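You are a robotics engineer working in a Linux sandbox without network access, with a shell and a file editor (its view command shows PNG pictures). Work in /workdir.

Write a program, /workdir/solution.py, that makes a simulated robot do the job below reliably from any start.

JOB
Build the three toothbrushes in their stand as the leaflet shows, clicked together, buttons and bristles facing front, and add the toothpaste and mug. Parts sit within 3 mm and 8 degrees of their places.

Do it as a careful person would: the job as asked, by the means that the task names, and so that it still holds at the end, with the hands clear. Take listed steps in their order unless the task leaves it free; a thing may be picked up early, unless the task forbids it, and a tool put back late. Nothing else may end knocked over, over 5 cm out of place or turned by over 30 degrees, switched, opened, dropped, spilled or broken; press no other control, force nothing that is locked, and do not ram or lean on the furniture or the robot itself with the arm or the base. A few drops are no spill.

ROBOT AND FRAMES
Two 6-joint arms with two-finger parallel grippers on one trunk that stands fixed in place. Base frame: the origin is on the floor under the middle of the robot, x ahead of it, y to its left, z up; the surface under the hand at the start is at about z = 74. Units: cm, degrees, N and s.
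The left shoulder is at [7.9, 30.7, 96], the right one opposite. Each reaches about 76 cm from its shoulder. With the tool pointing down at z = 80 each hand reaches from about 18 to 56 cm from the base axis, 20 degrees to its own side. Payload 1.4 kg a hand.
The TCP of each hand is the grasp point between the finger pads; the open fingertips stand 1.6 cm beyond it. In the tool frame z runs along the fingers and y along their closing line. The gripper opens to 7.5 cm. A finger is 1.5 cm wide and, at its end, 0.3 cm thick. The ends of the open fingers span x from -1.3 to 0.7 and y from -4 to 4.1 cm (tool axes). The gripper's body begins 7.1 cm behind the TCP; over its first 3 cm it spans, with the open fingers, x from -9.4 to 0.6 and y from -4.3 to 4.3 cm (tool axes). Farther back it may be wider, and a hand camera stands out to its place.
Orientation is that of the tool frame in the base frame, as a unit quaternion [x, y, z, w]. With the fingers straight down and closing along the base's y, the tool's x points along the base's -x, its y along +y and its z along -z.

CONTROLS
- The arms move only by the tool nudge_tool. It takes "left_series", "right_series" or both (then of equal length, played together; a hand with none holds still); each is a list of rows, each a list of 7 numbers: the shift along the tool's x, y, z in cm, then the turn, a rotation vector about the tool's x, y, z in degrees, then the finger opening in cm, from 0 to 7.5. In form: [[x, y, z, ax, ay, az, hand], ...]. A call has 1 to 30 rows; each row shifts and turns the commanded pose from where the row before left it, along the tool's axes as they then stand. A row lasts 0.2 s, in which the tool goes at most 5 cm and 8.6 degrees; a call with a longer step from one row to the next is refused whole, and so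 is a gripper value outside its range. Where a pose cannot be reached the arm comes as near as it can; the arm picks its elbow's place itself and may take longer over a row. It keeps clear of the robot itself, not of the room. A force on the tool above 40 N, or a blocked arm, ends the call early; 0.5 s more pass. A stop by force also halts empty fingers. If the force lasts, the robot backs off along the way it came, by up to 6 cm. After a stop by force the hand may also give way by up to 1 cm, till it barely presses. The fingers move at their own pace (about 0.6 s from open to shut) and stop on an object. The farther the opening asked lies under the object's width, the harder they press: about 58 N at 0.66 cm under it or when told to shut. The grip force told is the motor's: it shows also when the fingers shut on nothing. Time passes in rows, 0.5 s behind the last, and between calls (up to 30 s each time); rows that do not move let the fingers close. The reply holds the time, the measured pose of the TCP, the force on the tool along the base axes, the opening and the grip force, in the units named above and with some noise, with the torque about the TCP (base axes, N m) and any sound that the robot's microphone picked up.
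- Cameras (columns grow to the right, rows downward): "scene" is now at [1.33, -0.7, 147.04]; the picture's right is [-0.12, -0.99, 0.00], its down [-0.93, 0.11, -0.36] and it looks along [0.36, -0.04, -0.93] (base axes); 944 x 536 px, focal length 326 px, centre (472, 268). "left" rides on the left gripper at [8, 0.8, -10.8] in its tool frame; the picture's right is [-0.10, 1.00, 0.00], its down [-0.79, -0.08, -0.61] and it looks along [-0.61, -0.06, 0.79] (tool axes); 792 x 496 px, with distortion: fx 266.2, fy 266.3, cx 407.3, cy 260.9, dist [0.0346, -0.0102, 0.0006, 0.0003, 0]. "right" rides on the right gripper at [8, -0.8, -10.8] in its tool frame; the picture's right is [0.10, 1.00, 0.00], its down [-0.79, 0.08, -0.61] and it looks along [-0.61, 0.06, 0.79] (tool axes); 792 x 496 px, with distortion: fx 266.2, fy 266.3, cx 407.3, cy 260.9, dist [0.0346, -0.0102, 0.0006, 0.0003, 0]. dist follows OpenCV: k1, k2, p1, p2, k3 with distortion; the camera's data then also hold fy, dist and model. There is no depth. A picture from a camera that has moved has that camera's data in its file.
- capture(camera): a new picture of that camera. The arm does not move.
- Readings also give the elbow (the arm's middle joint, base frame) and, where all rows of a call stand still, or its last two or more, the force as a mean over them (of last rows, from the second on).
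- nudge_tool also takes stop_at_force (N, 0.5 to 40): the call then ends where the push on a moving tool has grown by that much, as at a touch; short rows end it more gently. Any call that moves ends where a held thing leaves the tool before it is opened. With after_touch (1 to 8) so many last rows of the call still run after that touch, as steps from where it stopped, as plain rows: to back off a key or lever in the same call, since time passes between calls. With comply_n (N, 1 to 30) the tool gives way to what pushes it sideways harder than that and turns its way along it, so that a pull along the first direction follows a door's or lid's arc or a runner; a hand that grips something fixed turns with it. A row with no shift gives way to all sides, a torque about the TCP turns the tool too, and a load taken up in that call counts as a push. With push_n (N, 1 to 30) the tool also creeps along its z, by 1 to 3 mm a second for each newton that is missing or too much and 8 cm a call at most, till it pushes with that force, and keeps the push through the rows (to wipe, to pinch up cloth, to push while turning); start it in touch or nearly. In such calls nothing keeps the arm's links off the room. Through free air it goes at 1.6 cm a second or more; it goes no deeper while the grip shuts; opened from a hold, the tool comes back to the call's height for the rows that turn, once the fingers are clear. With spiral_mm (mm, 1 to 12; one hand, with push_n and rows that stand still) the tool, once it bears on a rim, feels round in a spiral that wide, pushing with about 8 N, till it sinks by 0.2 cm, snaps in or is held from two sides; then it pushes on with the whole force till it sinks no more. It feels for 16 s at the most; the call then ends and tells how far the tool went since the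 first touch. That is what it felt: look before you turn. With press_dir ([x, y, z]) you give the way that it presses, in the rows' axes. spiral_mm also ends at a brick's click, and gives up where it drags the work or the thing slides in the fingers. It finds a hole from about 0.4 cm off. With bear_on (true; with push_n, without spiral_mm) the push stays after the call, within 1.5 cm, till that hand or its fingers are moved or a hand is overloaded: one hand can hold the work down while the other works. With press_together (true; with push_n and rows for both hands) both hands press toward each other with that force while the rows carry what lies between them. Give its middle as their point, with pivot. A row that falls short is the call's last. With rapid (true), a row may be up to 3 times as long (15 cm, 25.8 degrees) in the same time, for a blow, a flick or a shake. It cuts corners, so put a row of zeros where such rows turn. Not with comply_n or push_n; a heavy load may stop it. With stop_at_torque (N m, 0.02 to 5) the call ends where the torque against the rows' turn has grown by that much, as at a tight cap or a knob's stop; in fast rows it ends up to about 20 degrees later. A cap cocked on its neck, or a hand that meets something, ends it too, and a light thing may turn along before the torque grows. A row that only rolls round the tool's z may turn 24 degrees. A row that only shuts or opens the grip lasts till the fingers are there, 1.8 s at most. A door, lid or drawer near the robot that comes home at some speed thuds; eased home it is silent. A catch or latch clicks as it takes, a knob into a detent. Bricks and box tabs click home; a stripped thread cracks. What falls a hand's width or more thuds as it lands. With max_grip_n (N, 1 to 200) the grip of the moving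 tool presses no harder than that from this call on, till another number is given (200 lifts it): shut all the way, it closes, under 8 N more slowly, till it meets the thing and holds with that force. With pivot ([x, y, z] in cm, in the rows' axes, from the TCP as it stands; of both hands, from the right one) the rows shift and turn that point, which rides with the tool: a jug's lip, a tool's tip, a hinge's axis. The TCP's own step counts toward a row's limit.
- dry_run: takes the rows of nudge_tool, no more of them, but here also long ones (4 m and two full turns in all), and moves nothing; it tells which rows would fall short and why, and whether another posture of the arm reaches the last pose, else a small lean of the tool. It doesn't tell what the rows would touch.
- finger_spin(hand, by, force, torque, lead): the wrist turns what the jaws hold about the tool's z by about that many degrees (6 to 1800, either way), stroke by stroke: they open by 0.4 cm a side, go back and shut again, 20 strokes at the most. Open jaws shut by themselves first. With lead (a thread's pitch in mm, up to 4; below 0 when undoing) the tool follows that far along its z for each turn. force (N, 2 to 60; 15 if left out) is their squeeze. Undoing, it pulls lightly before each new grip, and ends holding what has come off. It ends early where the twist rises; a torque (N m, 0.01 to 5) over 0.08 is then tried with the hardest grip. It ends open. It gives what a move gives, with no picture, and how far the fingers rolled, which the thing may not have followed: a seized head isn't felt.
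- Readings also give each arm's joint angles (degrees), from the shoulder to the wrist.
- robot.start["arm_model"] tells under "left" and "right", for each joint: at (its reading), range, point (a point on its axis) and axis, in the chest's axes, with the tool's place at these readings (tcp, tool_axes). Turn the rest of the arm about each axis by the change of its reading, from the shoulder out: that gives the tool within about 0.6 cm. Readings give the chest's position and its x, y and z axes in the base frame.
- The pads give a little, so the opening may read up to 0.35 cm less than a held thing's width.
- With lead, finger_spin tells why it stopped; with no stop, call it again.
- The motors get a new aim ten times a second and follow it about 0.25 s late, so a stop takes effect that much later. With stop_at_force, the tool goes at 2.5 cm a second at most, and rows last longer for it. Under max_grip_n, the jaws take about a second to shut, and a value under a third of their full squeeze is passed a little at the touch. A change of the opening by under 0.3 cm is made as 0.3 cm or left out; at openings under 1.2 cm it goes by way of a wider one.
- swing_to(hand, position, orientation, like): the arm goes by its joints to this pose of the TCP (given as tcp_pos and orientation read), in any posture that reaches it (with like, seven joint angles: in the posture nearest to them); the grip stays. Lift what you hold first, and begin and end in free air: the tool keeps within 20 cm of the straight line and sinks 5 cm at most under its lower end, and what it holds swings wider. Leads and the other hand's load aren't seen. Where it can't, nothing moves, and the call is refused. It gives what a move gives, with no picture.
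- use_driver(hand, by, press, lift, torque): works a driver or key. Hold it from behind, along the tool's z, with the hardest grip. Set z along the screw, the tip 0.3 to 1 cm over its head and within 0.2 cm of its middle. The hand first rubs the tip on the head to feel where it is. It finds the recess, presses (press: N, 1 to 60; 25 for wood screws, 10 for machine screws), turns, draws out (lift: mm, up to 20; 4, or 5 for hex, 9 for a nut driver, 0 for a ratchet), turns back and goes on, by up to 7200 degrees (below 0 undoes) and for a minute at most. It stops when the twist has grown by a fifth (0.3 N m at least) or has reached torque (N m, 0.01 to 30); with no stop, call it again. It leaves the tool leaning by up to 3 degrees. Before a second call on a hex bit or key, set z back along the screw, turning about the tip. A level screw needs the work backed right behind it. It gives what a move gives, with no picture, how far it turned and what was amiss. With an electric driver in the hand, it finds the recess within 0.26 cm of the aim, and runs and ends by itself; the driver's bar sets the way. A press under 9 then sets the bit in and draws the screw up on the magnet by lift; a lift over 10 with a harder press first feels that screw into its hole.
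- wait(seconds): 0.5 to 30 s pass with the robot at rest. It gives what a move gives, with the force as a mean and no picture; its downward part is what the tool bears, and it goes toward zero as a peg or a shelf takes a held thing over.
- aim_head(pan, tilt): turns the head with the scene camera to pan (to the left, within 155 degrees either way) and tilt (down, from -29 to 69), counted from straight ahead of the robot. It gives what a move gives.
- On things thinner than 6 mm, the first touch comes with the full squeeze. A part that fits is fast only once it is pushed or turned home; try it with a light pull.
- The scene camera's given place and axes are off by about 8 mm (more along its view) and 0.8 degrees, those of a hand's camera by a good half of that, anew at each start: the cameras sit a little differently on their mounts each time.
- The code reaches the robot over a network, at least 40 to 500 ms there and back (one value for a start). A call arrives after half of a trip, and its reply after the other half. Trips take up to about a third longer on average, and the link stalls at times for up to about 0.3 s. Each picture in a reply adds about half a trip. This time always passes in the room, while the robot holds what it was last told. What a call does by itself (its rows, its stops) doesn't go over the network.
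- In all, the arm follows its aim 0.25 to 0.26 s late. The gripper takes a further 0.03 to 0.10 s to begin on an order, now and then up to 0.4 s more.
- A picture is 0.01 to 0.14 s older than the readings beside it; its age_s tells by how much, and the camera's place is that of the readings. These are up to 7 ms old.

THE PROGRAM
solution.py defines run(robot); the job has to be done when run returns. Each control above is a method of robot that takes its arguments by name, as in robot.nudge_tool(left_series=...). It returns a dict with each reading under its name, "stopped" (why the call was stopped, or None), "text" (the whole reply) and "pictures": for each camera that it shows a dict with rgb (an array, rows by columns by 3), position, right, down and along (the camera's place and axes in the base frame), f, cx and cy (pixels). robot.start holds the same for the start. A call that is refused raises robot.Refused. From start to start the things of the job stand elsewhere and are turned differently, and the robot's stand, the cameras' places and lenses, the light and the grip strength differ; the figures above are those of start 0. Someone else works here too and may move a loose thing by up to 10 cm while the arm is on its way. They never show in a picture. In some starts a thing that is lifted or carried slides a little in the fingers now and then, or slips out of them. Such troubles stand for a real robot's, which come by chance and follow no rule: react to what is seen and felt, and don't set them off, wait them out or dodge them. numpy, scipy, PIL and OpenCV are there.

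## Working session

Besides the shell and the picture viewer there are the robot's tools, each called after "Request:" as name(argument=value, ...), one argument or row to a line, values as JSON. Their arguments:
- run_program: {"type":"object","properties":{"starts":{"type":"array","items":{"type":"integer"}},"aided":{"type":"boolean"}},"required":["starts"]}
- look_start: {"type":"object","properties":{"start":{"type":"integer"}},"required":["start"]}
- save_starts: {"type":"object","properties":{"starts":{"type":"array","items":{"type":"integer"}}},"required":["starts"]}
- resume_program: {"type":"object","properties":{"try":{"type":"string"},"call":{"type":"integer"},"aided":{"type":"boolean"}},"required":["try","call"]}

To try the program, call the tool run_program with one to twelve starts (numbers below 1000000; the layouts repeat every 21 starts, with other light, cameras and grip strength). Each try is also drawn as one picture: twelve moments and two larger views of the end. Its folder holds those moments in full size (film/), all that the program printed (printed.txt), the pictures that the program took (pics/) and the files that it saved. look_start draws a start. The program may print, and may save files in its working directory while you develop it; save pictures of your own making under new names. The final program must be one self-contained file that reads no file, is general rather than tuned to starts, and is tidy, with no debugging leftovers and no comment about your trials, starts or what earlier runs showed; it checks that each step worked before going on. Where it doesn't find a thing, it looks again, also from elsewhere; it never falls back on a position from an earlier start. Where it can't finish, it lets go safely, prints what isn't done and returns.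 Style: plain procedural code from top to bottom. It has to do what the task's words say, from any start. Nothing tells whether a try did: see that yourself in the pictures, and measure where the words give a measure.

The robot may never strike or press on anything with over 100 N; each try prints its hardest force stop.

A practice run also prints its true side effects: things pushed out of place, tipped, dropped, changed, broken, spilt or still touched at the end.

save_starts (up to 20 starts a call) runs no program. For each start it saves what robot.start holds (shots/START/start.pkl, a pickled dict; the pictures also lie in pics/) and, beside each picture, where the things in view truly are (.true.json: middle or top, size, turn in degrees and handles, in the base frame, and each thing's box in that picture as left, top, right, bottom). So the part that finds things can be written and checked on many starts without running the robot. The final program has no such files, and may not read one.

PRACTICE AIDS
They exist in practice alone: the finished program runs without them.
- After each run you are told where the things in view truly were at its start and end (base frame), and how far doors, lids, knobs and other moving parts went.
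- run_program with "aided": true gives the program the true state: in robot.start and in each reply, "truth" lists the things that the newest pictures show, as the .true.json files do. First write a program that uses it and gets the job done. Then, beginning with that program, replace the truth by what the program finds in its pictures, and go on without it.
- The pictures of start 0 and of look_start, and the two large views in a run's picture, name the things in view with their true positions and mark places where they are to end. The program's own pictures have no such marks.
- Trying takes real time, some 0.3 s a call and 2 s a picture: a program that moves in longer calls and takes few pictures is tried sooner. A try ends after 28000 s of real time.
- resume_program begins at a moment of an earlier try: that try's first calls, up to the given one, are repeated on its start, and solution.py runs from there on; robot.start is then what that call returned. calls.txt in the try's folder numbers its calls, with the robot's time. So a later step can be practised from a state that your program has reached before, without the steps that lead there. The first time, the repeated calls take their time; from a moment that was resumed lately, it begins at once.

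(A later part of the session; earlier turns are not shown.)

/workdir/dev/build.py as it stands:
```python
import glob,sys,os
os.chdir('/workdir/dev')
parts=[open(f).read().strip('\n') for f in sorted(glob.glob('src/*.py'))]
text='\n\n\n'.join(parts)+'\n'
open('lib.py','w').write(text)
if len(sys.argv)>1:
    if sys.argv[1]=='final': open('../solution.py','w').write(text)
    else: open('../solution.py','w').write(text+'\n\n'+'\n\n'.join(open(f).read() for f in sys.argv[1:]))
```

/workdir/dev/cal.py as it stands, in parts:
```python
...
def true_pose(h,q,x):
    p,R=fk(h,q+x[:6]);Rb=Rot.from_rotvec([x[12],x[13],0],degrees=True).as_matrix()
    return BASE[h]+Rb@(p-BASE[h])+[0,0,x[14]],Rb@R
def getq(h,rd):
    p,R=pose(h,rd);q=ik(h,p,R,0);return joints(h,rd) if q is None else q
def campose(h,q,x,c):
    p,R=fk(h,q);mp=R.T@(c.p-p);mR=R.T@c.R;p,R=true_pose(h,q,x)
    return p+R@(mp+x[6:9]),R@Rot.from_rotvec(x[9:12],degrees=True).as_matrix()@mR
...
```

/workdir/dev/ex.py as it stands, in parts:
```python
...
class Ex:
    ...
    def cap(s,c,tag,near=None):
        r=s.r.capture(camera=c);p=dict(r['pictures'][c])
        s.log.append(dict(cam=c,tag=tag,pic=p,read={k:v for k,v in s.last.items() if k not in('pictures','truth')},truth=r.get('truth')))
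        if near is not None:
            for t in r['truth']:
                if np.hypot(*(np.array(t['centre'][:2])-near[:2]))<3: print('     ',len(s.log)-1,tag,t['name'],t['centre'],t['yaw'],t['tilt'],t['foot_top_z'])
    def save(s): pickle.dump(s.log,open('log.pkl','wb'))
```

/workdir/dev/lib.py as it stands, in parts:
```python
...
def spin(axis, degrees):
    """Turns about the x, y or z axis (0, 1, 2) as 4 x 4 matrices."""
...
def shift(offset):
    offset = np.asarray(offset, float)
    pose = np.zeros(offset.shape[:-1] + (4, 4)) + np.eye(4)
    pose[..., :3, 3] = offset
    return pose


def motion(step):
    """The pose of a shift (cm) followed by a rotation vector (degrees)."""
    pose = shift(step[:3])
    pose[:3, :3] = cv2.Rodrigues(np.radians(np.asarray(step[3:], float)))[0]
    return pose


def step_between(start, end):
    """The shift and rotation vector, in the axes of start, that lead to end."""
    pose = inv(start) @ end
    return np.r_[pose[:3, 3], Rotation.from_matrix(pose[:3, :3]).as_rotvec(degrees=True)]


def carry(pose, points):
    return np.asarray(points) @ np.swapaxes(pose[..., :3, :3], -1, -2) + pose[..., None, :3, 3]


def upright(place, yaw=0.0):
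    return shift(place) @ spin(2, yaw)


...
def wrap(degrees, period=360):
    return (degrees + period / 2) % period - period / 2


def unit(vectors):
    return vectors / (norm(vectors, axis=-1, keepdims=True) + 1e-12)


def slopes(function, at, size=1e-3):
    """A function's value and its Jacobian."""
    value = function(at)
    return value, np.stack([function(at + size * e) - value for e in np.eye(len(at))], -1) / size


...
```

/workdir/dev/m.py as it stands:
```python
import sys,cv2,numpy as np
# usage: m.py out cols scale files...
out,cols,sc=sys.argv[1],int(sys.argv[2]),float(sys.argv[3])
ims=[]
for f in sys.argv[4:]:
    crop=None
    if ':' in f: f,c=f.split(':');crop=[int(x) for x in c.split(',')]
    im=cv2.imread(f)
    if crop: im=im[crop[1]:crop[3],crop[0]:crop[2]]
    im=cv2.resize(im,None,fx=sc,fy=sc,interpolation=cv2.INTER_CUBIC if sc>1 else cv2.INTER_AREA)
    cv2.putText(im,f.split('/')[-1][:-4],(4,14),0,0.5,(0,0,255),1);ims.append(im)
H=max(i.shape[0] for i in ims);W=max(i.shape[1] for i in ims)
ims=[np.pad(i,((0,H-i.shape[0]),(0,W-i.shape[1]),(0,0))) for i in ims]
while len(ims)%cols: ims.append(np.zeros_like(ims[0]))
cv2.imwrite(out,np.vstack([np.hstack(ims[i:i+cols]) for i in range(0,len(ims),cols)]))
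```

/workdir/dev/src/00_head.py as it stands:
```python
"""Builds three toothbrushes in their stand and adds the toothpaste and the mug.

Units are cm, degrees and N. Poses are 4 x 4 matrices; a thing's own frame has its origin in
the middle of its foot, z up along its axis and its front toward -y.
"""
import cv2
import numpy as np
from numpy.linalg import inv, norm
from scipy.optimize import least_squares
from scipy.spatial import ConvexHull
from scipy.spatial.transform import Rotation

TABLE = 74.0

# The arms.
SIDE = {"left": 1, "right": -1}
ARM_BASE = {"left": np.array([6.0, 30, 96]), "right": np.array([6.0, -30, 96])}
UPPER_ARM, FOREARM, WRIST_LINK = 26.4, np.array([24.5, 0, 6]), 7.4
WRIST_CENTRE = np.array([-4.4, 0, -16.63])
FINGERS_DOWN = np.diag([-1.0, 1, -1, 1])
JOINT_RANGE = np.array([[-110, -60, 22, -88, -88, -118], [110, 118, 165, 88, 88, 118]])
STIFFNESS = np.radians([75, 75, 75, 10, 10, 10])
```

View /workdir/dev/a.png

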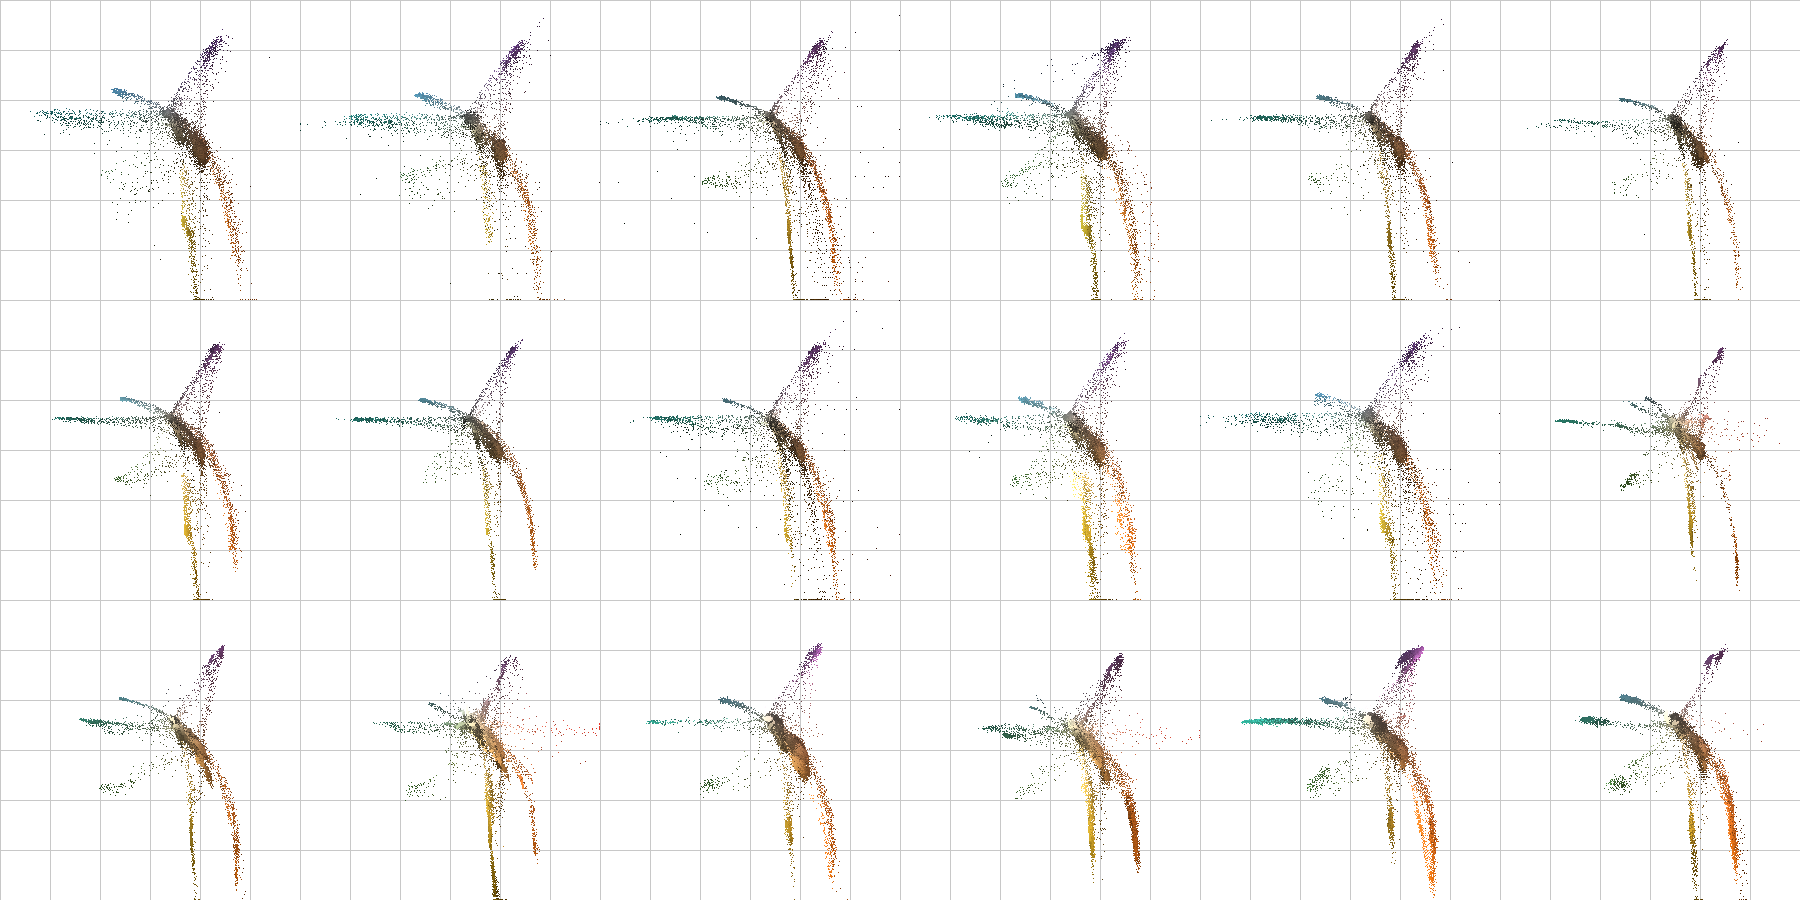

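```bash
cd /workdir/dev; ls p6 | head -40 | tr '\n' ' '; python3 m.py a.png 3 3 p/01*.png:310,170,510,330 p/03*.png:300,170,500,330 p/15*.png:300,130,500,290 p/26*.png:310,80,510,240 p/26*.png:310,190,510,350 p/33*.png:310,110,510,270 p/37*.png:310,100,510,260 p/37*.png:310,190,510,350 p/05*.png:310,190,510,350
```

```text
00.png 01.png 02.png 03.png 04.png 05.png 06.png 07.png 08.png 09.png 10.png 11.png 12.png 13.png 14.png 15.png 16.png 17.png 18.png 19.png 20.png 21.png 22.png 23.png 24.png 25.png 26.png 27.png 28.png 29.png 30.png 31.png 32.png [ WARN:0@0.007] global loadsave.cpp:275 findDecoder imread_('p/01*.png'): can't open/read file: check file path/integrity
Traceback (most recent call last):
  File "/workdir/dev/m.py", line 9, in <module>
    if crop: im=im[crop[1]:crop[3],crop[0]:crop[2]]
                ~~^^^^^^^^^^^^^^^^^^^^^^^^^^^^^^^^^
TypeError: 'NoneType' object is not subscriptable
```

View /workdir/dev/a.png

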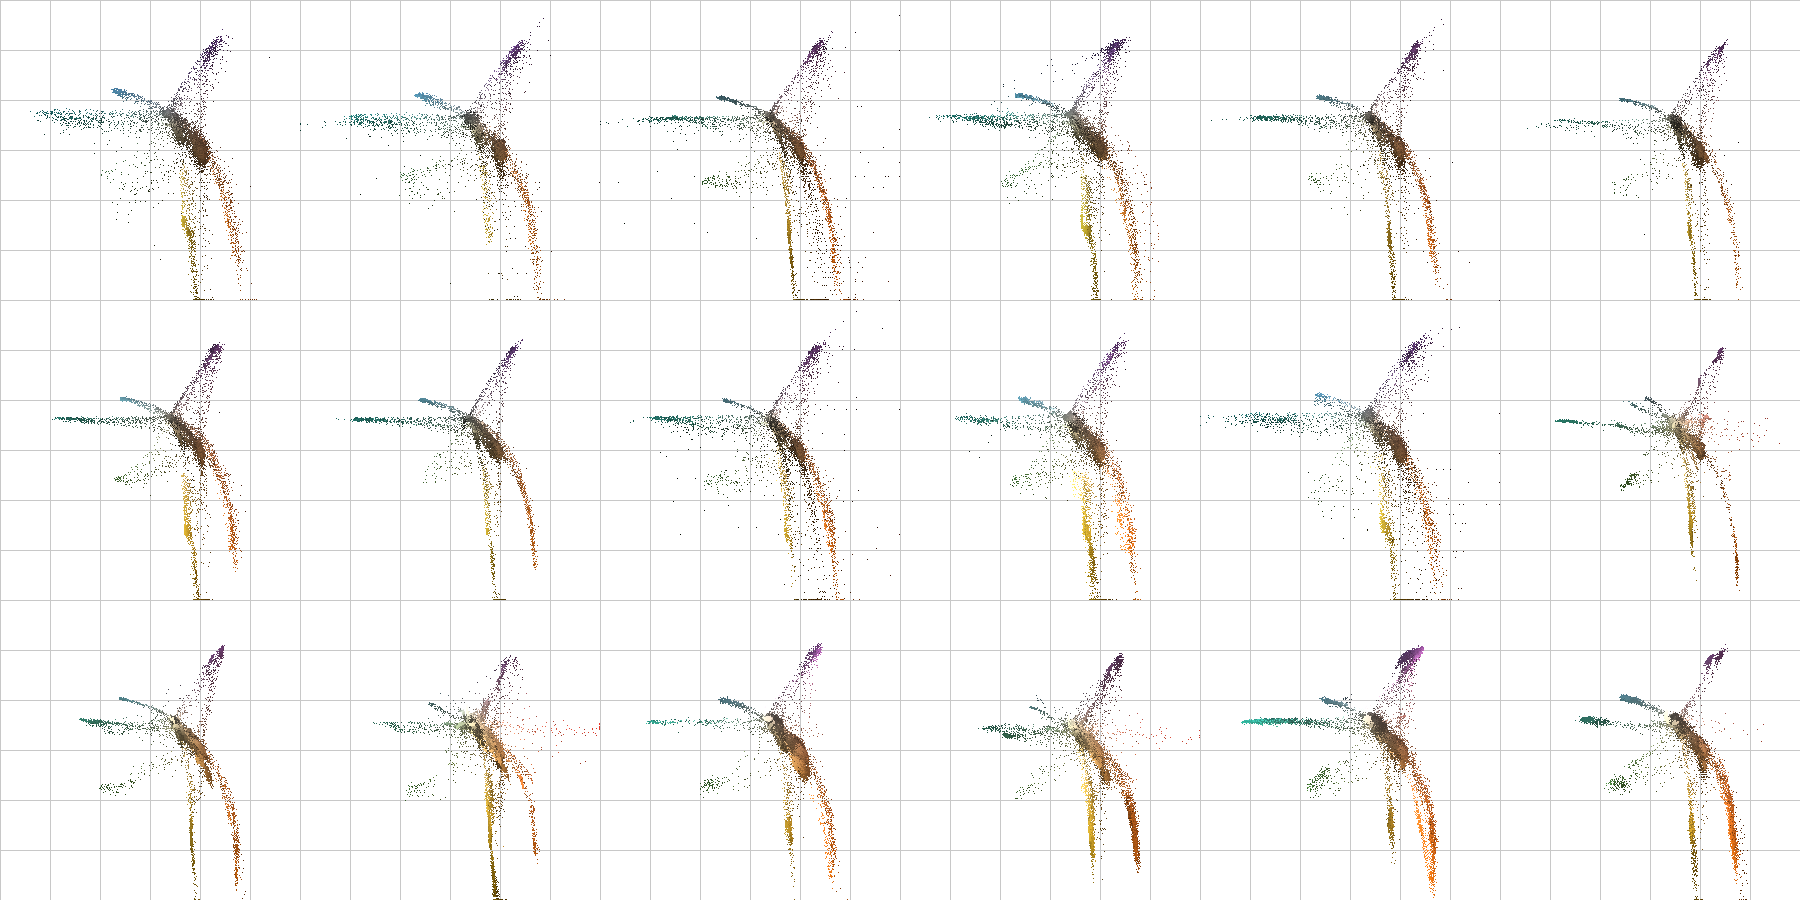

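```bash
cd /workdir/dev; sed -i "s/    im=cv2.imread(f)/    f=sorted(__import__('glob').glob(f))[0];im=cv2.imread(f)/" m.py; python3 m.py a.png 4 2.2 p/01*.png:310,170,510,330 p/03*.png:300,170,500,330 p/15*.png:300,130,500,290 p/26*.png:310,80,510,240 p/26*.png:310,190,510,350 p/33*.png:310,110,510,270 p/37*.png:310,100,510,260 p/37*.png:310,190,510,350 p/05*.png:310,190,510,350 p6/00.png:300,0,500,160 p6/21.png:300,60,500,220 p6/28.png:300,60,500,220 && echo ok
```

```text
ok
```

View /workdir/dev/a.png

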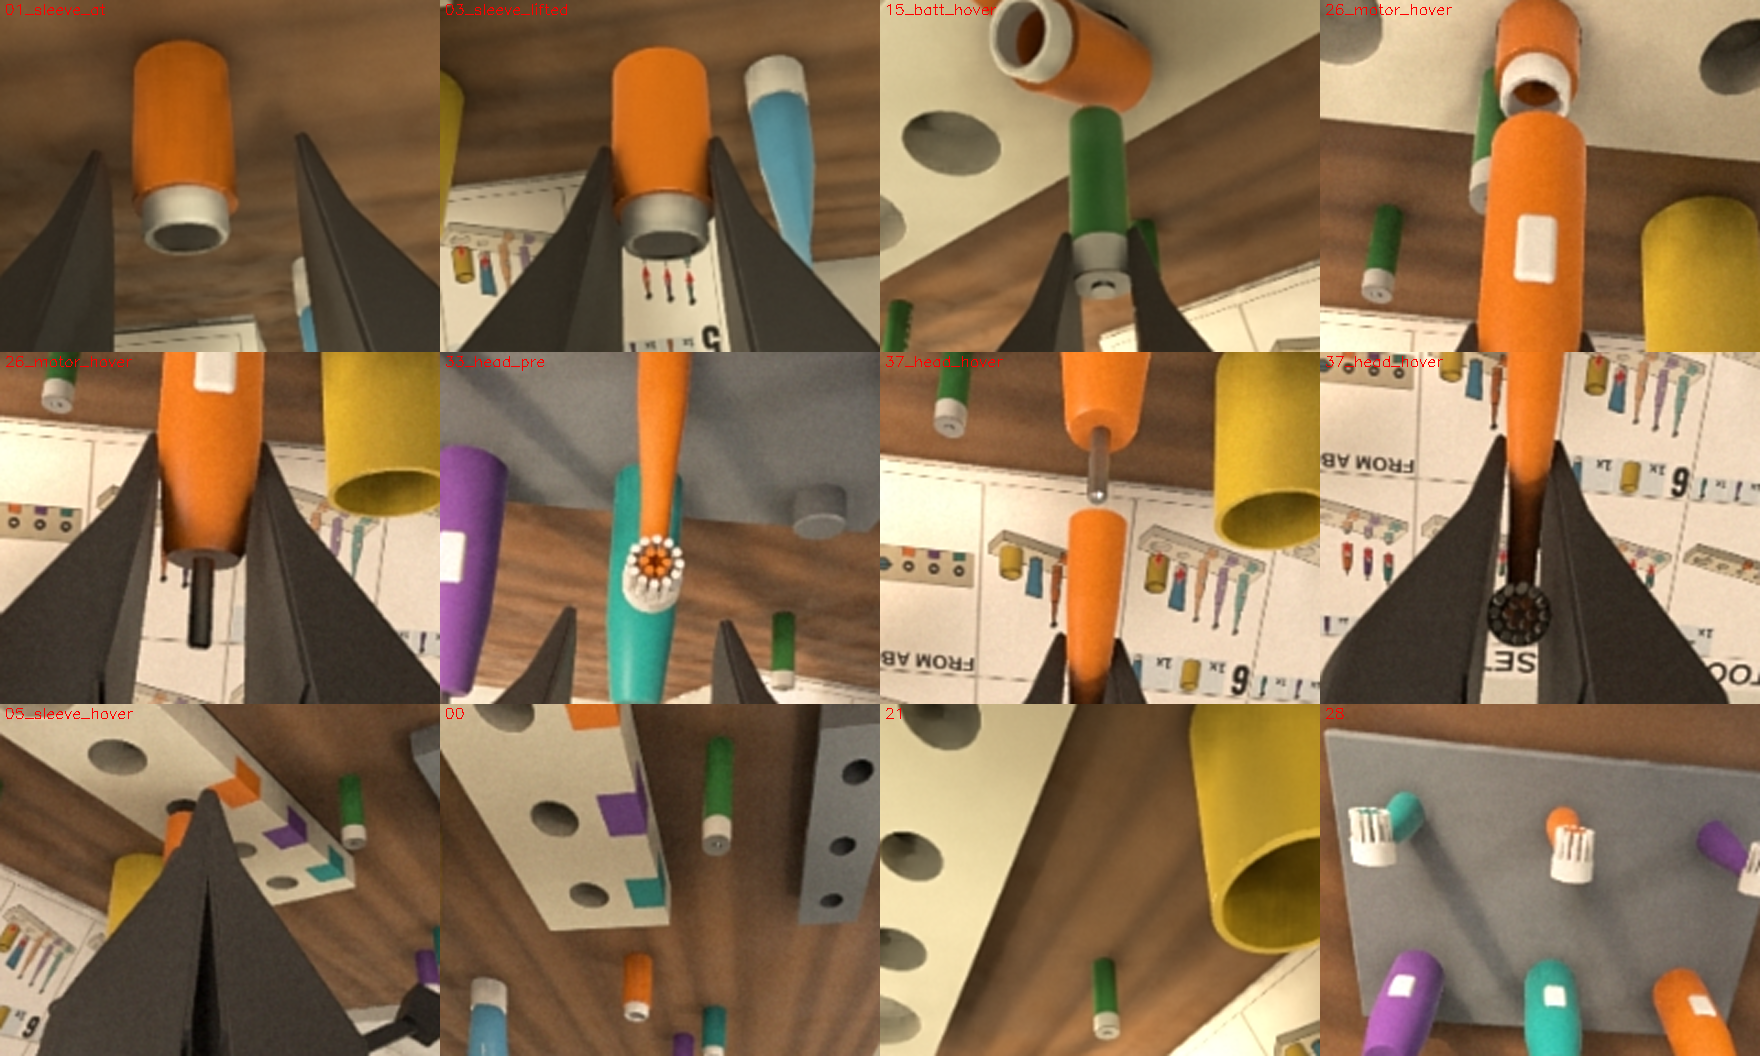

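```bash
cd /workdir/dev; cat >> src/00_head.py <<'E'

# Colours: direction from grey in the plane of log(red / green) and log(blue / green), how far
# the direction may stray, and the least distance from grey.
HUES = {"teal": (183, 17, 0.35), "blue": (155, 15, 0.22), "purple": (59, 28, 0.3),
        "green": (228, 24, 0.3), "yellow": (277, 10, 0.55), "orange": (296, 10, 0.78)}
WOOD_TINT = np.array([0.29, -0.31])

# The stand and what goes into it.
BRUSH_HOLES = {"teal": (-13.5, 0.4), "purple": (-7.2, 0.4), "orange": (-0.9, 0.4)}
TUBE_HOLE, MUG_HOLE = (5.4, 0.4), (12.5, 0.0)
STAND_TOP, HOLE_FLOOR, BOARD_TOP = 2.8, 0.8, 0.8
E
cat > src/20_shapes.py <<'E'
# ---------------------------------------------------------------- shapes, as sets of convex solids

def solid(points, colour):
    """The convex hull of points. Its outline is looked for in pictures unless colour is None."""
    points = np.asarray(points, float)
    hull = ConvexHull(points)
    faces = hull.equations
    edges, sides = [], []
    for face, (corners, others) in enumerate(zip(hull.simplices, hull.neighbors)):
        for k, other in enumerate(others):
            if other > face and faces[face, :3] @ faces[other, :3] < 1 - 1e-9:
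                edges.append(points[np.delete(corners, k)])
                sides.append(faces[[face, other]])
    middle = (points.min(0) + points.max(0)) / 2
    return dict(colour=colour, planes=np.unique(faces.round(7), axis=0), edges=np.array(edges),
                sides=np.array(sides), middle=middle, size=norm(points - middle, axis=1).max())


def lathe(profile, centre=(0, 0)):
    """Rings of points around a vertical axis, one for each (height, radius)."""
    angles = np.linspace(0, 2 * np.pi, 40, endpoint=False)
    return np.concatenate([np.c_[centre[0] + radius * np.cos(angles), centre[1] + radius * np.sin(angles),
                                 np.full(40, height)] for height, radius in profile])


def box(xs, ys, zs):
    return np.array([(x, y, z) for x in xs for y in ys for z in zs])


def hole(centre, radius, height):
    return solid(lathe([(height - 0.01, radius), (height + 0.01, radius)], centre), "shade")


def stand_shape():
    xs, ys = (-17, 17), (-4.25, 4.25)
    shape = [solid(box(xs, ys, (0, STAND_TOP - 0.02)), None),
             solid(box(xs, ys, (STAND_TOP - 0.02, STAND_TOP)), "white"),
             hole(TUBE_HOLE, 1.65, STAND_TOP), hole(MUG_HOLE, 2.86, STAND_TOP)]
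    for colour, (x, y) in BRUSH_HOLES.items():
        shape.append(hole((x, y), 1.25, STAND_TOP))
        shape.append(solid(box((x - 1.4, x + 1.4), (-4.27, -2.2), (STAND_TOP - 0.01, STAND_TOP + 0.02)), colour))
        shape.append(solid(box((x - 1.4, x + 1.4), (-4.27, -4.2), (0.5, STAND_TOP)), None))
    return shape


def part_shape(kind, colour):
    if kind == "sleeve":
        return [solid(lathe([(0, 1.2), (4, 1.2)]), colour), solid(lathe([(4, 1.0), (4.8, 1.0)]), "white"),
                hole((0, 0), 0.76, 4.8)]
    if kind == "battery":
        return [solid(lathe([(0, 0.7), (3.9, 0.7)]), colour), solid(lathe([(3.9, 0.7), (4.9, 0.7)]), "white")]
    if kind == "motor":
        body = [(0, 1.2), (2, 1.25), (5, 1.25), (6.5, 1.17), (7.6, 1.04), (8.6, 0.85)]
        return [solid(lathe(body), colour), solid(lathe([(8.6, 0.22), (10.4, 0.22)]), "steel"),
                solid(box((-0.45, 0.45), (-1.32, -1.1), (3.0, 4.8)), "white")]
    if kind == "head":
        disc = carry(shift([0, 0, 6.8]) @ spin(0, 90), lathe([(-0.35, 0.7), (1.1, 0.7)]))
        return [solid(lathe([(0, 0.7), (2, 0.62), (6.2, 0.32)]), colour), solid(disc, "white")]
    if kind == "tube":
        body = np.r_[lathe([(2.4, 1.6)]), box((-2.4, 2.4), (-0.12, 0.12), (12.6,))]
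        return [solid(lathe([(0, 1.6), (2.4, 1.6)]), "white"), solid(body, colour)]
    if kind == "mug":
        return [solid(lathe([(0, 2.8), (8.5, 2.8)]), colour)]
    if kind == "board":
        return [solid(box((-9.5, 9.5), (-6, 6), (0, BOARD_TOP)), colour)]
    return [solid(box((-7.5, 7.5), (-2, 2), (0, 1.8)), colour)]


def hand_shape(opening):
    """The fingers and the gripper's body in the tool frame."""
    shape = [solid(box((-9.4, 0.6), (-4.8, 4.8), (-12, -7.1)), None)]
    tip = [(0.0, 0, 1.6), (-0.6, 0, 1.6), (0.0, 0.2, 1.6), (-0.6, 0.2, 1.6),
           (0.5, 0, -0.5), (0.5, 0.8, -0.5), (-2.6, 0, -0.5), (-2.6, 0.5, -0.5)]
    root = [(0.5, 0, -0.5), (0.5, 0.9, -0.5), (-2.6, 0, -0.5), (0.7, 2.4, -4), (0.7, 2.7, -7.1),
            (0.7, 0.2, -7.1), (-9.4, 0.2, -7.1), (-9.4, 1.5, -7.1)]
    for side in (1, -1):
        shape.append(solid((np.array(tip) + [0, opening / 2, 0]) * [1, side, 1], "black"))
        shape.append(solid((np.array(root) + [0, opening / 2, 0]) * [1, side, 1], None))
    return shape
E
cat > src/30_vision.py <<'E'
# ---------------------------------------------------------------- pictures

def camera_pose(picture):
    pose = shift(picture["position"])
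    left, _, right = np.linalg.svd(np.array([picture["right"], picture["down"], picture["along"]]).T)
    pose[:3, :3] = left @ right
    return pose


def make_view(picture, pose):
    return dict(rgb=picture["rgb"].astype(np.float32), pose=pose,
                focal=np.array([picture["f"], picture.get("fy", picture["f"])]),
                centre=np.array([picture["cx"], picture["cy"]]), lens=picture.get("dist", np.zeros(5)))


def project(view, points):
    local = (points - view["pose"][:3, 3]) @ view["pose"][:3, :3]
    flat = local[..., :2] / np.maximum(local[..., 2:], 1e-3)
    square = np.minimum((flat ** 2).sum(-1, keepdims=True), 3.6)
    k1, k2, p1, p2, _ = view["lens"]
    skew = 2 * flat[..., :1] * flat[..., 1:] * [p1, p2] + (square + 2 * flat ** 2) * [p2, p1]
    return view["centre"] + view["focal"] * (flat * (1 + k1 * square + k2 * square ** 2) + skew)


def point_at(view, pixel, height):
    """Where the ray through a pixel meets a level plane."""
    flat = np.zeros(2)
    for _ in range(8):
        flat += (pixel - project(view, carry(view["pose"], [[*flat, 1]]))[0]) / view["focal"]
    ray = view["pose"][:3, :3] @ [*flat, 1]
    return view["pose"][:3, 3] + ray * (height - view["pose"][2, 3]) / min(ray[2], -1e-6)


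def in_picture(view, pixels, border=5):
    return ((pixels > border) & (pixels < np.array(view["rgb"].shape[1::-1]) - border)).all(-1)


def sample(image, pixels):
    return cv2.remap(image, pixels.astype(np.float32), None, cv2.INTER_LINEAR, borderMode=cv2.BORDER_REPLICATE)


def table_grid(xs, ys, pitch, height=TABLE):
    x, y = np.meshgrid(np.arange(*xs, pitch), np.arange(*ys, pitch))
    return np.stack([x, y, np.full(x.shape, height)], -1)


def wood_colour(view):
    """The colour of the table, which tells how this camera and this light tint things."""
    pixels = project(view, table_grid((28, 62), (-35, 45), 1.0))
    colours = sample(view["rgb"], pixels)[in_picture(view, pixels)] + 4
    red, blue = np.log(colours[:, [0, 2]] / colours[:, [1]]).T
    return np.median(colours[(red > 0.2) & (red < 0.55) & (blue < -0.2) & (blue > -0.7)], axis=0)


def ramp(value, low, high):
    return np.clip((value - low) / (high - low), 0, 1)


def likeness(rgb, colour, wood):
    """From 0 to 1, how well picture values fit a named colour."""
    level = np.log((rgb + 4) / wood)
    red = level[..., 0] - level[..., 1] + WOOD_TINT[0]
    blue = level[..., 2] - level[..., 1] + WOOD_TINT[1]
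    strength, light = np.hypot(red, blue), level[..., 1]
    if colour in HUES:
        hue, stray, least = HUES[colour]
        off = abs(wrap(np.degrees(np.arctan2(blue, red)) - hue))
        return ramp(off, stray * 1.3, stray * 0.7) * ramp(strength, least * 0.8, least * 1.25) * ramp(light, -1.6, -1.1)
    plain = ramp(strength, 0.36, 0.2)
    if colour == "white":
        return plain * ramp(light, -0.3, 0.7)
    if colour == "grey":
        return ramp(np.hypot(red + 0.06, blue - 0.06), 0.22, 0.1) * ramp(light, -0.8, -0.4) * ramp(light, 0.9, 0.6)
    if colour == "steel":
        return plain * ramp(light, 0.8, 0.3)
    if colour == "black":
        return ramp(strength, 0.4, 0.22) * ramp(light, 0.1, -0.35)
    if colour == "wood":
        return ramp(np.hypot(red - WOOD_TINT[0], blue - WOOD_TINT[1]), 0.33, 0.23)
    return ramp(light, 1.15, -0.35) * 1.5


# ---------------------------------------------------------------- fitting shapes to pictures

def hidden(eye, points, blockers):
    """Which points lie behind or in one of the blockers, a list of (pose, shape)."""
    covered = np.zeros(len(points), bool)
    for pose, shape in blockers:
        start = carry(inv(pose), [eye])[0]
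        rays = carry(inv(pose), points) - start
        lengths = norm(rays, axis=1)
        rays = rays / lengths[:, None]
        for piece in shape:
            near = np.flatnonzero(~covered & (norm(np.cross(rays, piece["middle"] - start), axis=1) < piece["size"]))
            if len(near):
                rate = rays[near] @ piece["planes"][:, :3].T + 1e-12
                depth = -(piece["planes"] @ [*start, 1]) / rate
                enter, leave = np.where(rate < 0, depth, 0).max(1), np.where(rate > 0, depth, np.inf).min(1)
                covered[near] = (enter < leave - 1e-4) & (enter < lengths[near] - 0.06)
    return covered


def outline(view, shape, pose, blockers=(), spacing=2.5):
    """Points on the visible outlines of a shape, in its own frame, with their outward directions."""
    eye = carry(inv(pose), [view["pose"][:3, 3]])[0]
    points, outward, colours, pieces = [], [], [], []
    for number, piece in enumerate(shape):
        facing = piece["sides"] @ [*eye, 1] > 0
        edges = piece["edges"][facing[:, 0] != facing[:, 1]]
        if piece["colour"] is None or not len(edges):
            continue
        ends = unit(edges - eye)
        marks = np.r_[0, np.cumsum(norm(ends[:, 1] - ends[:, 0], axis=1))]
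        count = int(np.clip(marks[-1] * view["focal"][0] / spacing, 8, 140))
        number_of, share = np.divmod(np.interp((np.arange(count) + 0.5) * marks[-1] / count, marks,
                                               np.arange(len(marks))), 1)
        start, end = edges[number_of.astype(int)].transpose(1, 0, 2)
        across = unit(np.cross(start - eye, end - eye))
        points.append(start + share[:, None] * (end - start))
        outward.append(across * np.sign(across @ (eye - piece["middle"]))[:, None])
        colours += [piece["colour"]] * count
        pieces += [number] * count
    points, outward = np.concatenate(points), np.concatenate(outward)
    placed = carry(pose, points)
    pixels = project(view, placed)
    normals = unit(project(view, carry(pose, points + 0.01 * outward)) - pixels)
    seen = in_picture(view, pixels) & ~hidden(view["pose"][:3, 3], placed, [(pose, shape)])
    margin = 2 * outward * norm(points - eye, axis=1, keepdims=True) / view["focal"][0]
    for side in (1, -1):
        seen[seen] = ~hidden(view["pose"][:3, 3], carry(pose, (points + side * margin)[seen]), blockers)
    return dict(points=points[seen], pixels=pixels[seen], normals=normals[seen],
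                colours=np.array(colours)[seen], pieces=np.array(pieces)[seen])


def sweep(view, line, reach, stride=1, gap=1.5):
    """The shift in pixels that best lays an outline on the picture, and how well it then fits."""
    steps = np.arange(-reach, reach + 1, stride)
    corner = np.floor(line["pixels"].min(0) - reach - gap - 2).astype(int)
    width, height = np.ceil(line["pixels"].max(0) + reach + gap + 3).astype(int) - corner
    patch = sample(view["rgb"], np.stack(np.meshgrid(np.arange(width), np.arange(height)), -1) + corner)
    total = np.zeros((len(steps), len(steps)))
    for colour in set(line["colours"]):
        chart, chosen = likeness(patch, colour, view["wood"]), line["colours"] == colour
        for side in (1, -1):
            spots = np.round(line["pixels"][chosen] - side * gap * line["normals"][chosen] - corner).astype(int)
            for x, y in spots:
                total += side * chart[y - reach:y + reach + 1:stride, x - reach:x + reach + 1:stride]
    row, column = np.unravel_index(total.argmax(), total.shape)
    return steps[[column, row]], total.max() / len(line["pixels"])


def find_edges(view, line, reach):
    """For each outline point, how far out along its normal its colour ends, and how clearly."""
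    steps = np.arange(-reach - 3, reach + 3.01, 0.5)
    grid = line["pixels"][:, None] + steps[:, None] * line["normals"][:, None]
    along = line["normals"][:, None, ::-1] * [0.7, -0.7]
    rgb = sum(sample(view["rgb"], grid + k * along) for k in (-1, 0, 1)) / 3
    member = np.zeros(rgb.shape[:2])
    for colour in set(line["colours"]):
        chosen = line["colours"] == colour
        member[chosen] = likeness(rgb[chosen], colour, view["wood"])
    fall = member[:, 3:-9] - member[:, 9:-3]
    best = (fall * np.exp(-0.5 * (steps[6:-6] / (reach + 1)) ** 2)).argmax(1)
    rows = np.arange(len(best))[:, None]
    window = ((rgb[rows, best[:, None] + np.arange(13)] + 4) / 255) ** 2.2
    contrast = window[:, :3].mean(1) - window[:, -3:].mean(1)
    slope = np.einsum("nsc,nc->ns", window[:, :-2] - window[:, 2:], contrast)
    slope = np.maximum(slope - 0.25 * slope.max(1, keepdims=True), 0) + 1e-12
    offsets = steps[6 + best] + slope @ np.arange(-2.5, 2.6, 0.5) / slope.sum(1)
    return offsets, fall[rows[:, 0], best]


def fit(view, shape, pose, spread, search=0.0, blockers=(), frame=None):
    """Moves a shape until its outline lies on the picture's edges.

    spread gives how far it may shift and turn along the axes of frame (its own, if None);
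    search is how far off (cm) it may be at first. Returns the pose, the share of the outline
    that was found, the number of points found and how firmly they fix the pose.
    """
    frame = pose if frame is None else frame
    rider, step = inv(frame) @ pose, np.zeros(6)
    result = dict(pose=pose, share=0.0, count=0)
    scale = view["focal"][0] / norm(carry(pose, [shape[0]["middle"]])[0] - view["pose"][:3, 3])
    wide = int(np.clip(search * scale, 0, 70))
    reaches = [reach for reach in (14, 9, 6, 4) if reach < 0.2 * wide * shape[0]["size"] ** 0.4] + [3, 2, 1.5]
    for reach in ([0] if wide > 2 else []) + reaches:
        line = outline(view, shape, frame @ motion(step) @ rider, blockers)
        if len(line["points"]) < 8:
            return result
        if reach:
            offsets, clear = find_edges(view, line, reach)
        else:
            offsets = line["normals"] @ sweep(view, line, wide, 1 + wide // 25, 1.5 + wide / 25)[0]
            clear = np.ones(len(offsets))
        edges = line["pixels"] + offsets[:, None] * line["normals"]
        trust = ramp(clear, 0.1, 0.35) * min(1, 25 / len(offsets)) / 0.3 ** 2
        for _ in range(4):
            misses, rows = slopes(lambda s: ((project(view, carry(frame @ motion(s) @ rider, line["points"]))
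                                              - edges) * line["normals"]).sum(1), step)
            weights = trust / (1 + (misses / (reach / 3 if reach else 99)) ** 2)
            firm = rows.T @ (rows * weights[:, None])
            prior = 1 / np.square(spread)
            step = step - np.linalg.solve(firm + np.diag(prior), rows.T @ (weights * misses) + prior * step)
    found = (abs(misses) < 0.9) & (clear > 0.15)
    shares = {piece: found[line["pieces"] == piece].mean() for piece in set(line["pieces"])}
    return dict(pose=frame @ motion(step) @ rider, share=found.mean(), count=found.sum(), firm=firm,
                shares=shares, line=line, misses=misses, found=found, strain=norm(step / spread))
E
cat > dv.py <<'E'
import pickle,glob,json,sys,time
from lib import *
np.set_printoptions(precision=2,suppress=True,linewidth=220)
def draw(view,results,pad=20,size=330,tag=''):
    px=np.concatenate([r['line']['pixels'] for r in results if 'line' in r]) if any('line' in r for r in results) else np.array([[300,200],[500,300]])
    c=(px.min(0)+px.max(0))/2;half=(px.max(0)-px.min(0)).max()/2+pad;k=size/2/half
    g=(np.stack(np.meshgrid(np.arange(size),np.arange(size)),-1)-size/2)/k+c
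    im=np.ascontiguousarray(cv2.remap(view['rgb'],g.astype(np.float32),None,cv2.INTER_CUBIC).clip(0,255).astype(np.uint8)[:,:,::-1])
    for r in results:
        if 'line' not in r: continue
        for u,f in zip(r['line']['pixels'],r['found']): cv2.circle(im,tuple((((u-c)*k+size/2)*16).astype(int)),12,(0,255,0) if f else (0,0,255),-1,cv2.LINE_AA,4)
    cv2.putText(im,tag,(3,13),0,.45,(255,255,0),1);return im
def sheet(ims,cols=6,name='a.png'):
    ims=list(ims)
    while len(ims)%cols: ims.append(np.zeros_like(ims[0]))
    cv2.imwrite('/workdir/dev/'+name,np.vstack([np.hstack(ims[i:i+cols]) for i in range(0,len(ims),cols)]))
KIND={'battery sleeve':'sleeve','toothbrush battery':'battery','motor unit':'motor','brush head':'head','toothpaste tube':'tube','tooth mug':'mug','peg board':'board','cell block':'block','toothbrush stand':'stand'}
def tpose(t): return upright([*t['centre'][:2],t['foot_top_z'][0]],t['yaw'])
E
cat > t15.py <<'E'
from dv import *
import cal,v
X=pickle.load(open('x10.pkl','rb'))
ST=stand_shape();SH={}
def shp(k,c): 
    if (k,c) not in SH: SH[k,c]=part_shape(k,c)
    return SH[k,c]
def views(d):
    L=pickle.load(open(f'../runs/{d}/log.pkl','rb'));W={}
    for i,e in enumerate(L):
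        h=e['cam'];p,R=cal.campose(h,cal.getq(h,e['read']),X[h],v.Cam(e['pic']));T=shift(p);T[:3,:3]=R
        vw=make_view(e['pic'],T)
        if h not in W: W[h]=wood_colour(vw)
        vw['wood']=W[h];p,R=cal.true_pose(h,cal.getq(h,e['read']),X[h]);T=shift(p);T[:3,:3]=R;vw['tool']=T;vw['hand']=[(T,hand_shape(e['read'][h+'_grip_width']))]
        yield i,e,vw
if __name__=='__main__':
  ims=[]
  for i,e,vw in views('007_start10'):
    if i not in(0,1,2,3,4,11,12,13,14,15,22,23,24,26,33,34,35,37): continue
    k={'sleeve':'sleeve','batt':'battery','motor':'motor','head':'head'}[e['tag'].split()[0]]
    t=min((t for t in e['truth'] if KIND[t['name']]==k),key=lambda t:norm(t['centre']-vw['tool'][:3,3]))
    t0=time.time();r=fit(vw,shp(k,'green' if k=='battery' else 'orange'),tpose(t)@shift([.5,.5,0]),[2,2,.3,1.5,1.5,5],1.5,vw['hand']);dt=time.time()-t0
    f=fit(vw,vw['hand'][0][1],vw['tool'],[1,1,1,.3,.3,.3],1)
    s=fit(vw,ST,upright([51,0,74],-90),[.4,.4,.4,.5,.5,.5],0.6,vw['hand']+[(r['pose'],shp(k,'orange'))],frame=vw['tool'])
    print(i,e['tag'],round(dt,2),round(r['share'],2),step_between(tpose(t),r['pose']),'| fingers',round(f['share'],2),step_between(vw['tool'],f['pose'])[:3],'| stand',round(s['share'],2),s['count'],(s['pose']@inv(upright([51,0,74],-90))@vw['tool'])[:3,3]-vw['tool'][:3,3])
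    ims.append(draw(vw,[r,f],tag=e['tag']))
  sheet(ims)
E
python3 build.py; python3 t15.py
```

```text
0 sleeve pre 0.03 0.95 [ 0.484  0.333 -0.158  0.633  0.032 -2.041] | fingers 0.7 [ 0.257 -0.069 -0.534] | stand 0.9 198 [ 0.211 -0.357  0.081]
1 sleeve at 0.02 0.77 [ 0.666  0.354  0.012  0.293 -0.184  0.256] | fingers 0.68 [ 0.137 -0.06  -0.719] | stand 0.9 168 [ 0.235 -0.476  0.134]
2 sleeve gripped 0.02 0.75 [ 0.624  0.485 -0.074 -0.518  0.882 -0.891] | fingers 0.48 [ 0.274 -0.011 -0.919] | stand 0.89 173 [ 0.261 -0.429  0.137]
3 sleeve lifted 0.02 0.65 [ 0.506  0.025  0.228  1.422 -0.827 -1.593] | fingers 0.41 [ 0.315 -0.06  -0.934] | stand 0.89 244 [ 0.101 -0.531  0.034]
4 sleeve hover 0.02 0.62 [0.113 0.668 0.293 0.491 0.781 1.051] | fingers 0.57 [ 0.335 -0.033 -0.779] | stand 0.83 362 [ 0.338 -0.128  0.411]
11 batt pre 0.02 0.93 [-0.26  -0.108 -0.145 -0.338  0.477  0.137] | fingers 0.75 [ 0.323 -0.014 -0.554] | stand 0.66 225 [ 0.108 -0.154  0.011]
12 batt at 0.02 0.73 [-0.275 -0.335 -0.071 -0.111  0.386 -0.143] | fingers 0.66 [ 0.205 -0.028 -0.639] | stand 0.57 126 [ 0.248 -0.058  0.1  ]
13 batt gripped 0.02 0.86 [-0.339 -0.223 -0.038 -0.582  0.644  0.832] | fingers 0.57 [-0.05  -0.11  -0.337] | stand 0.68 167 [ 0.183 -0.129  0.06 ]
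14 batt lifted 0.02 0.92 [-0.175 -0.092 -0.101  0.057  0.135 -0.827] | fingers 0.47 [-0.04  -0.067 -0.247] | stand 0.76 274 [ 0.033 -0.086  0.003]
15 batt hover 0.02 0.94 [-0.451 -0.351  0.32  -0.446 -0.178  0.855] | fingers 0.62 [ 0.112 -0.078 -0.334] | stand 0.77 294 [ 0.206 -0.261  0.403]
22 motor pre 0.03 0.79 [ 0.076  0.104 -0.419 -1.503 -0.385  1.157] | fingers 0.72 [0.275 0.036 0.03 ] | stand 0.79 220 [-0.112 -0.132  0.007]
23 motor at 0.03 0.53 [ 0.264  0.16  -0.148 -2.526 -1.035  1.046] | fingers 0.54 [ 0.231 -0.053 -0.131] | stand 0.77 216 [-0.067 -0.233 -0.056]
24 motor gripped 0.03 0.56 [ 0.213  0.103 -0.118 -1.708 -1.172  1.469] | fingers 0.49 [ 0.22  -0.001 -0.496] | stand 0.73 202 [-0.121 -0.146 -0.082]
26 motor hover 0.03 0.71 [ 0.202 -0.219  0.319 -5.639 -0.307  1.912] | fingers 0.59 [ 0.189  0.021 -0.356] | stand 0.82 361 [ 0.176 -0.139  0.068]
33 head pre 0.03 0.61 [ 0.107  0.348 -0.417 -4.215 -0.94  -0.613] | fingers 0.56 [ 0.382  0.009 -0.19 ] | stand 0.78 172 [-0.173 -0.075 -0.124]
34 head at 0.02 0.7 [ 0.041  1.234 -0.803 -0.29  -0.383  0.375] | fingers 0.73 [ 0.294 -0.02  -0.058] | stand 0.66 108 [-0.078  0.092 -0.133]
35 head gripped 0.02 0.71 [ 0.084  0.9   -0.69   0.362 -0.216  5.64 ] | fingers 0.63 [-0.148 -0.022  0.181] | stand 0.57 92 [-0.043  0.048 -0.21 ]
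37 head hover 0.02 0.74 [-0.004  0.054  0.085 -0.831  0.649 -0.612] | fingers 0.66 [ 0.481 -0.075 -0.934] | stand 0.87 85 [ 0.176 -0.065  0.031]
```

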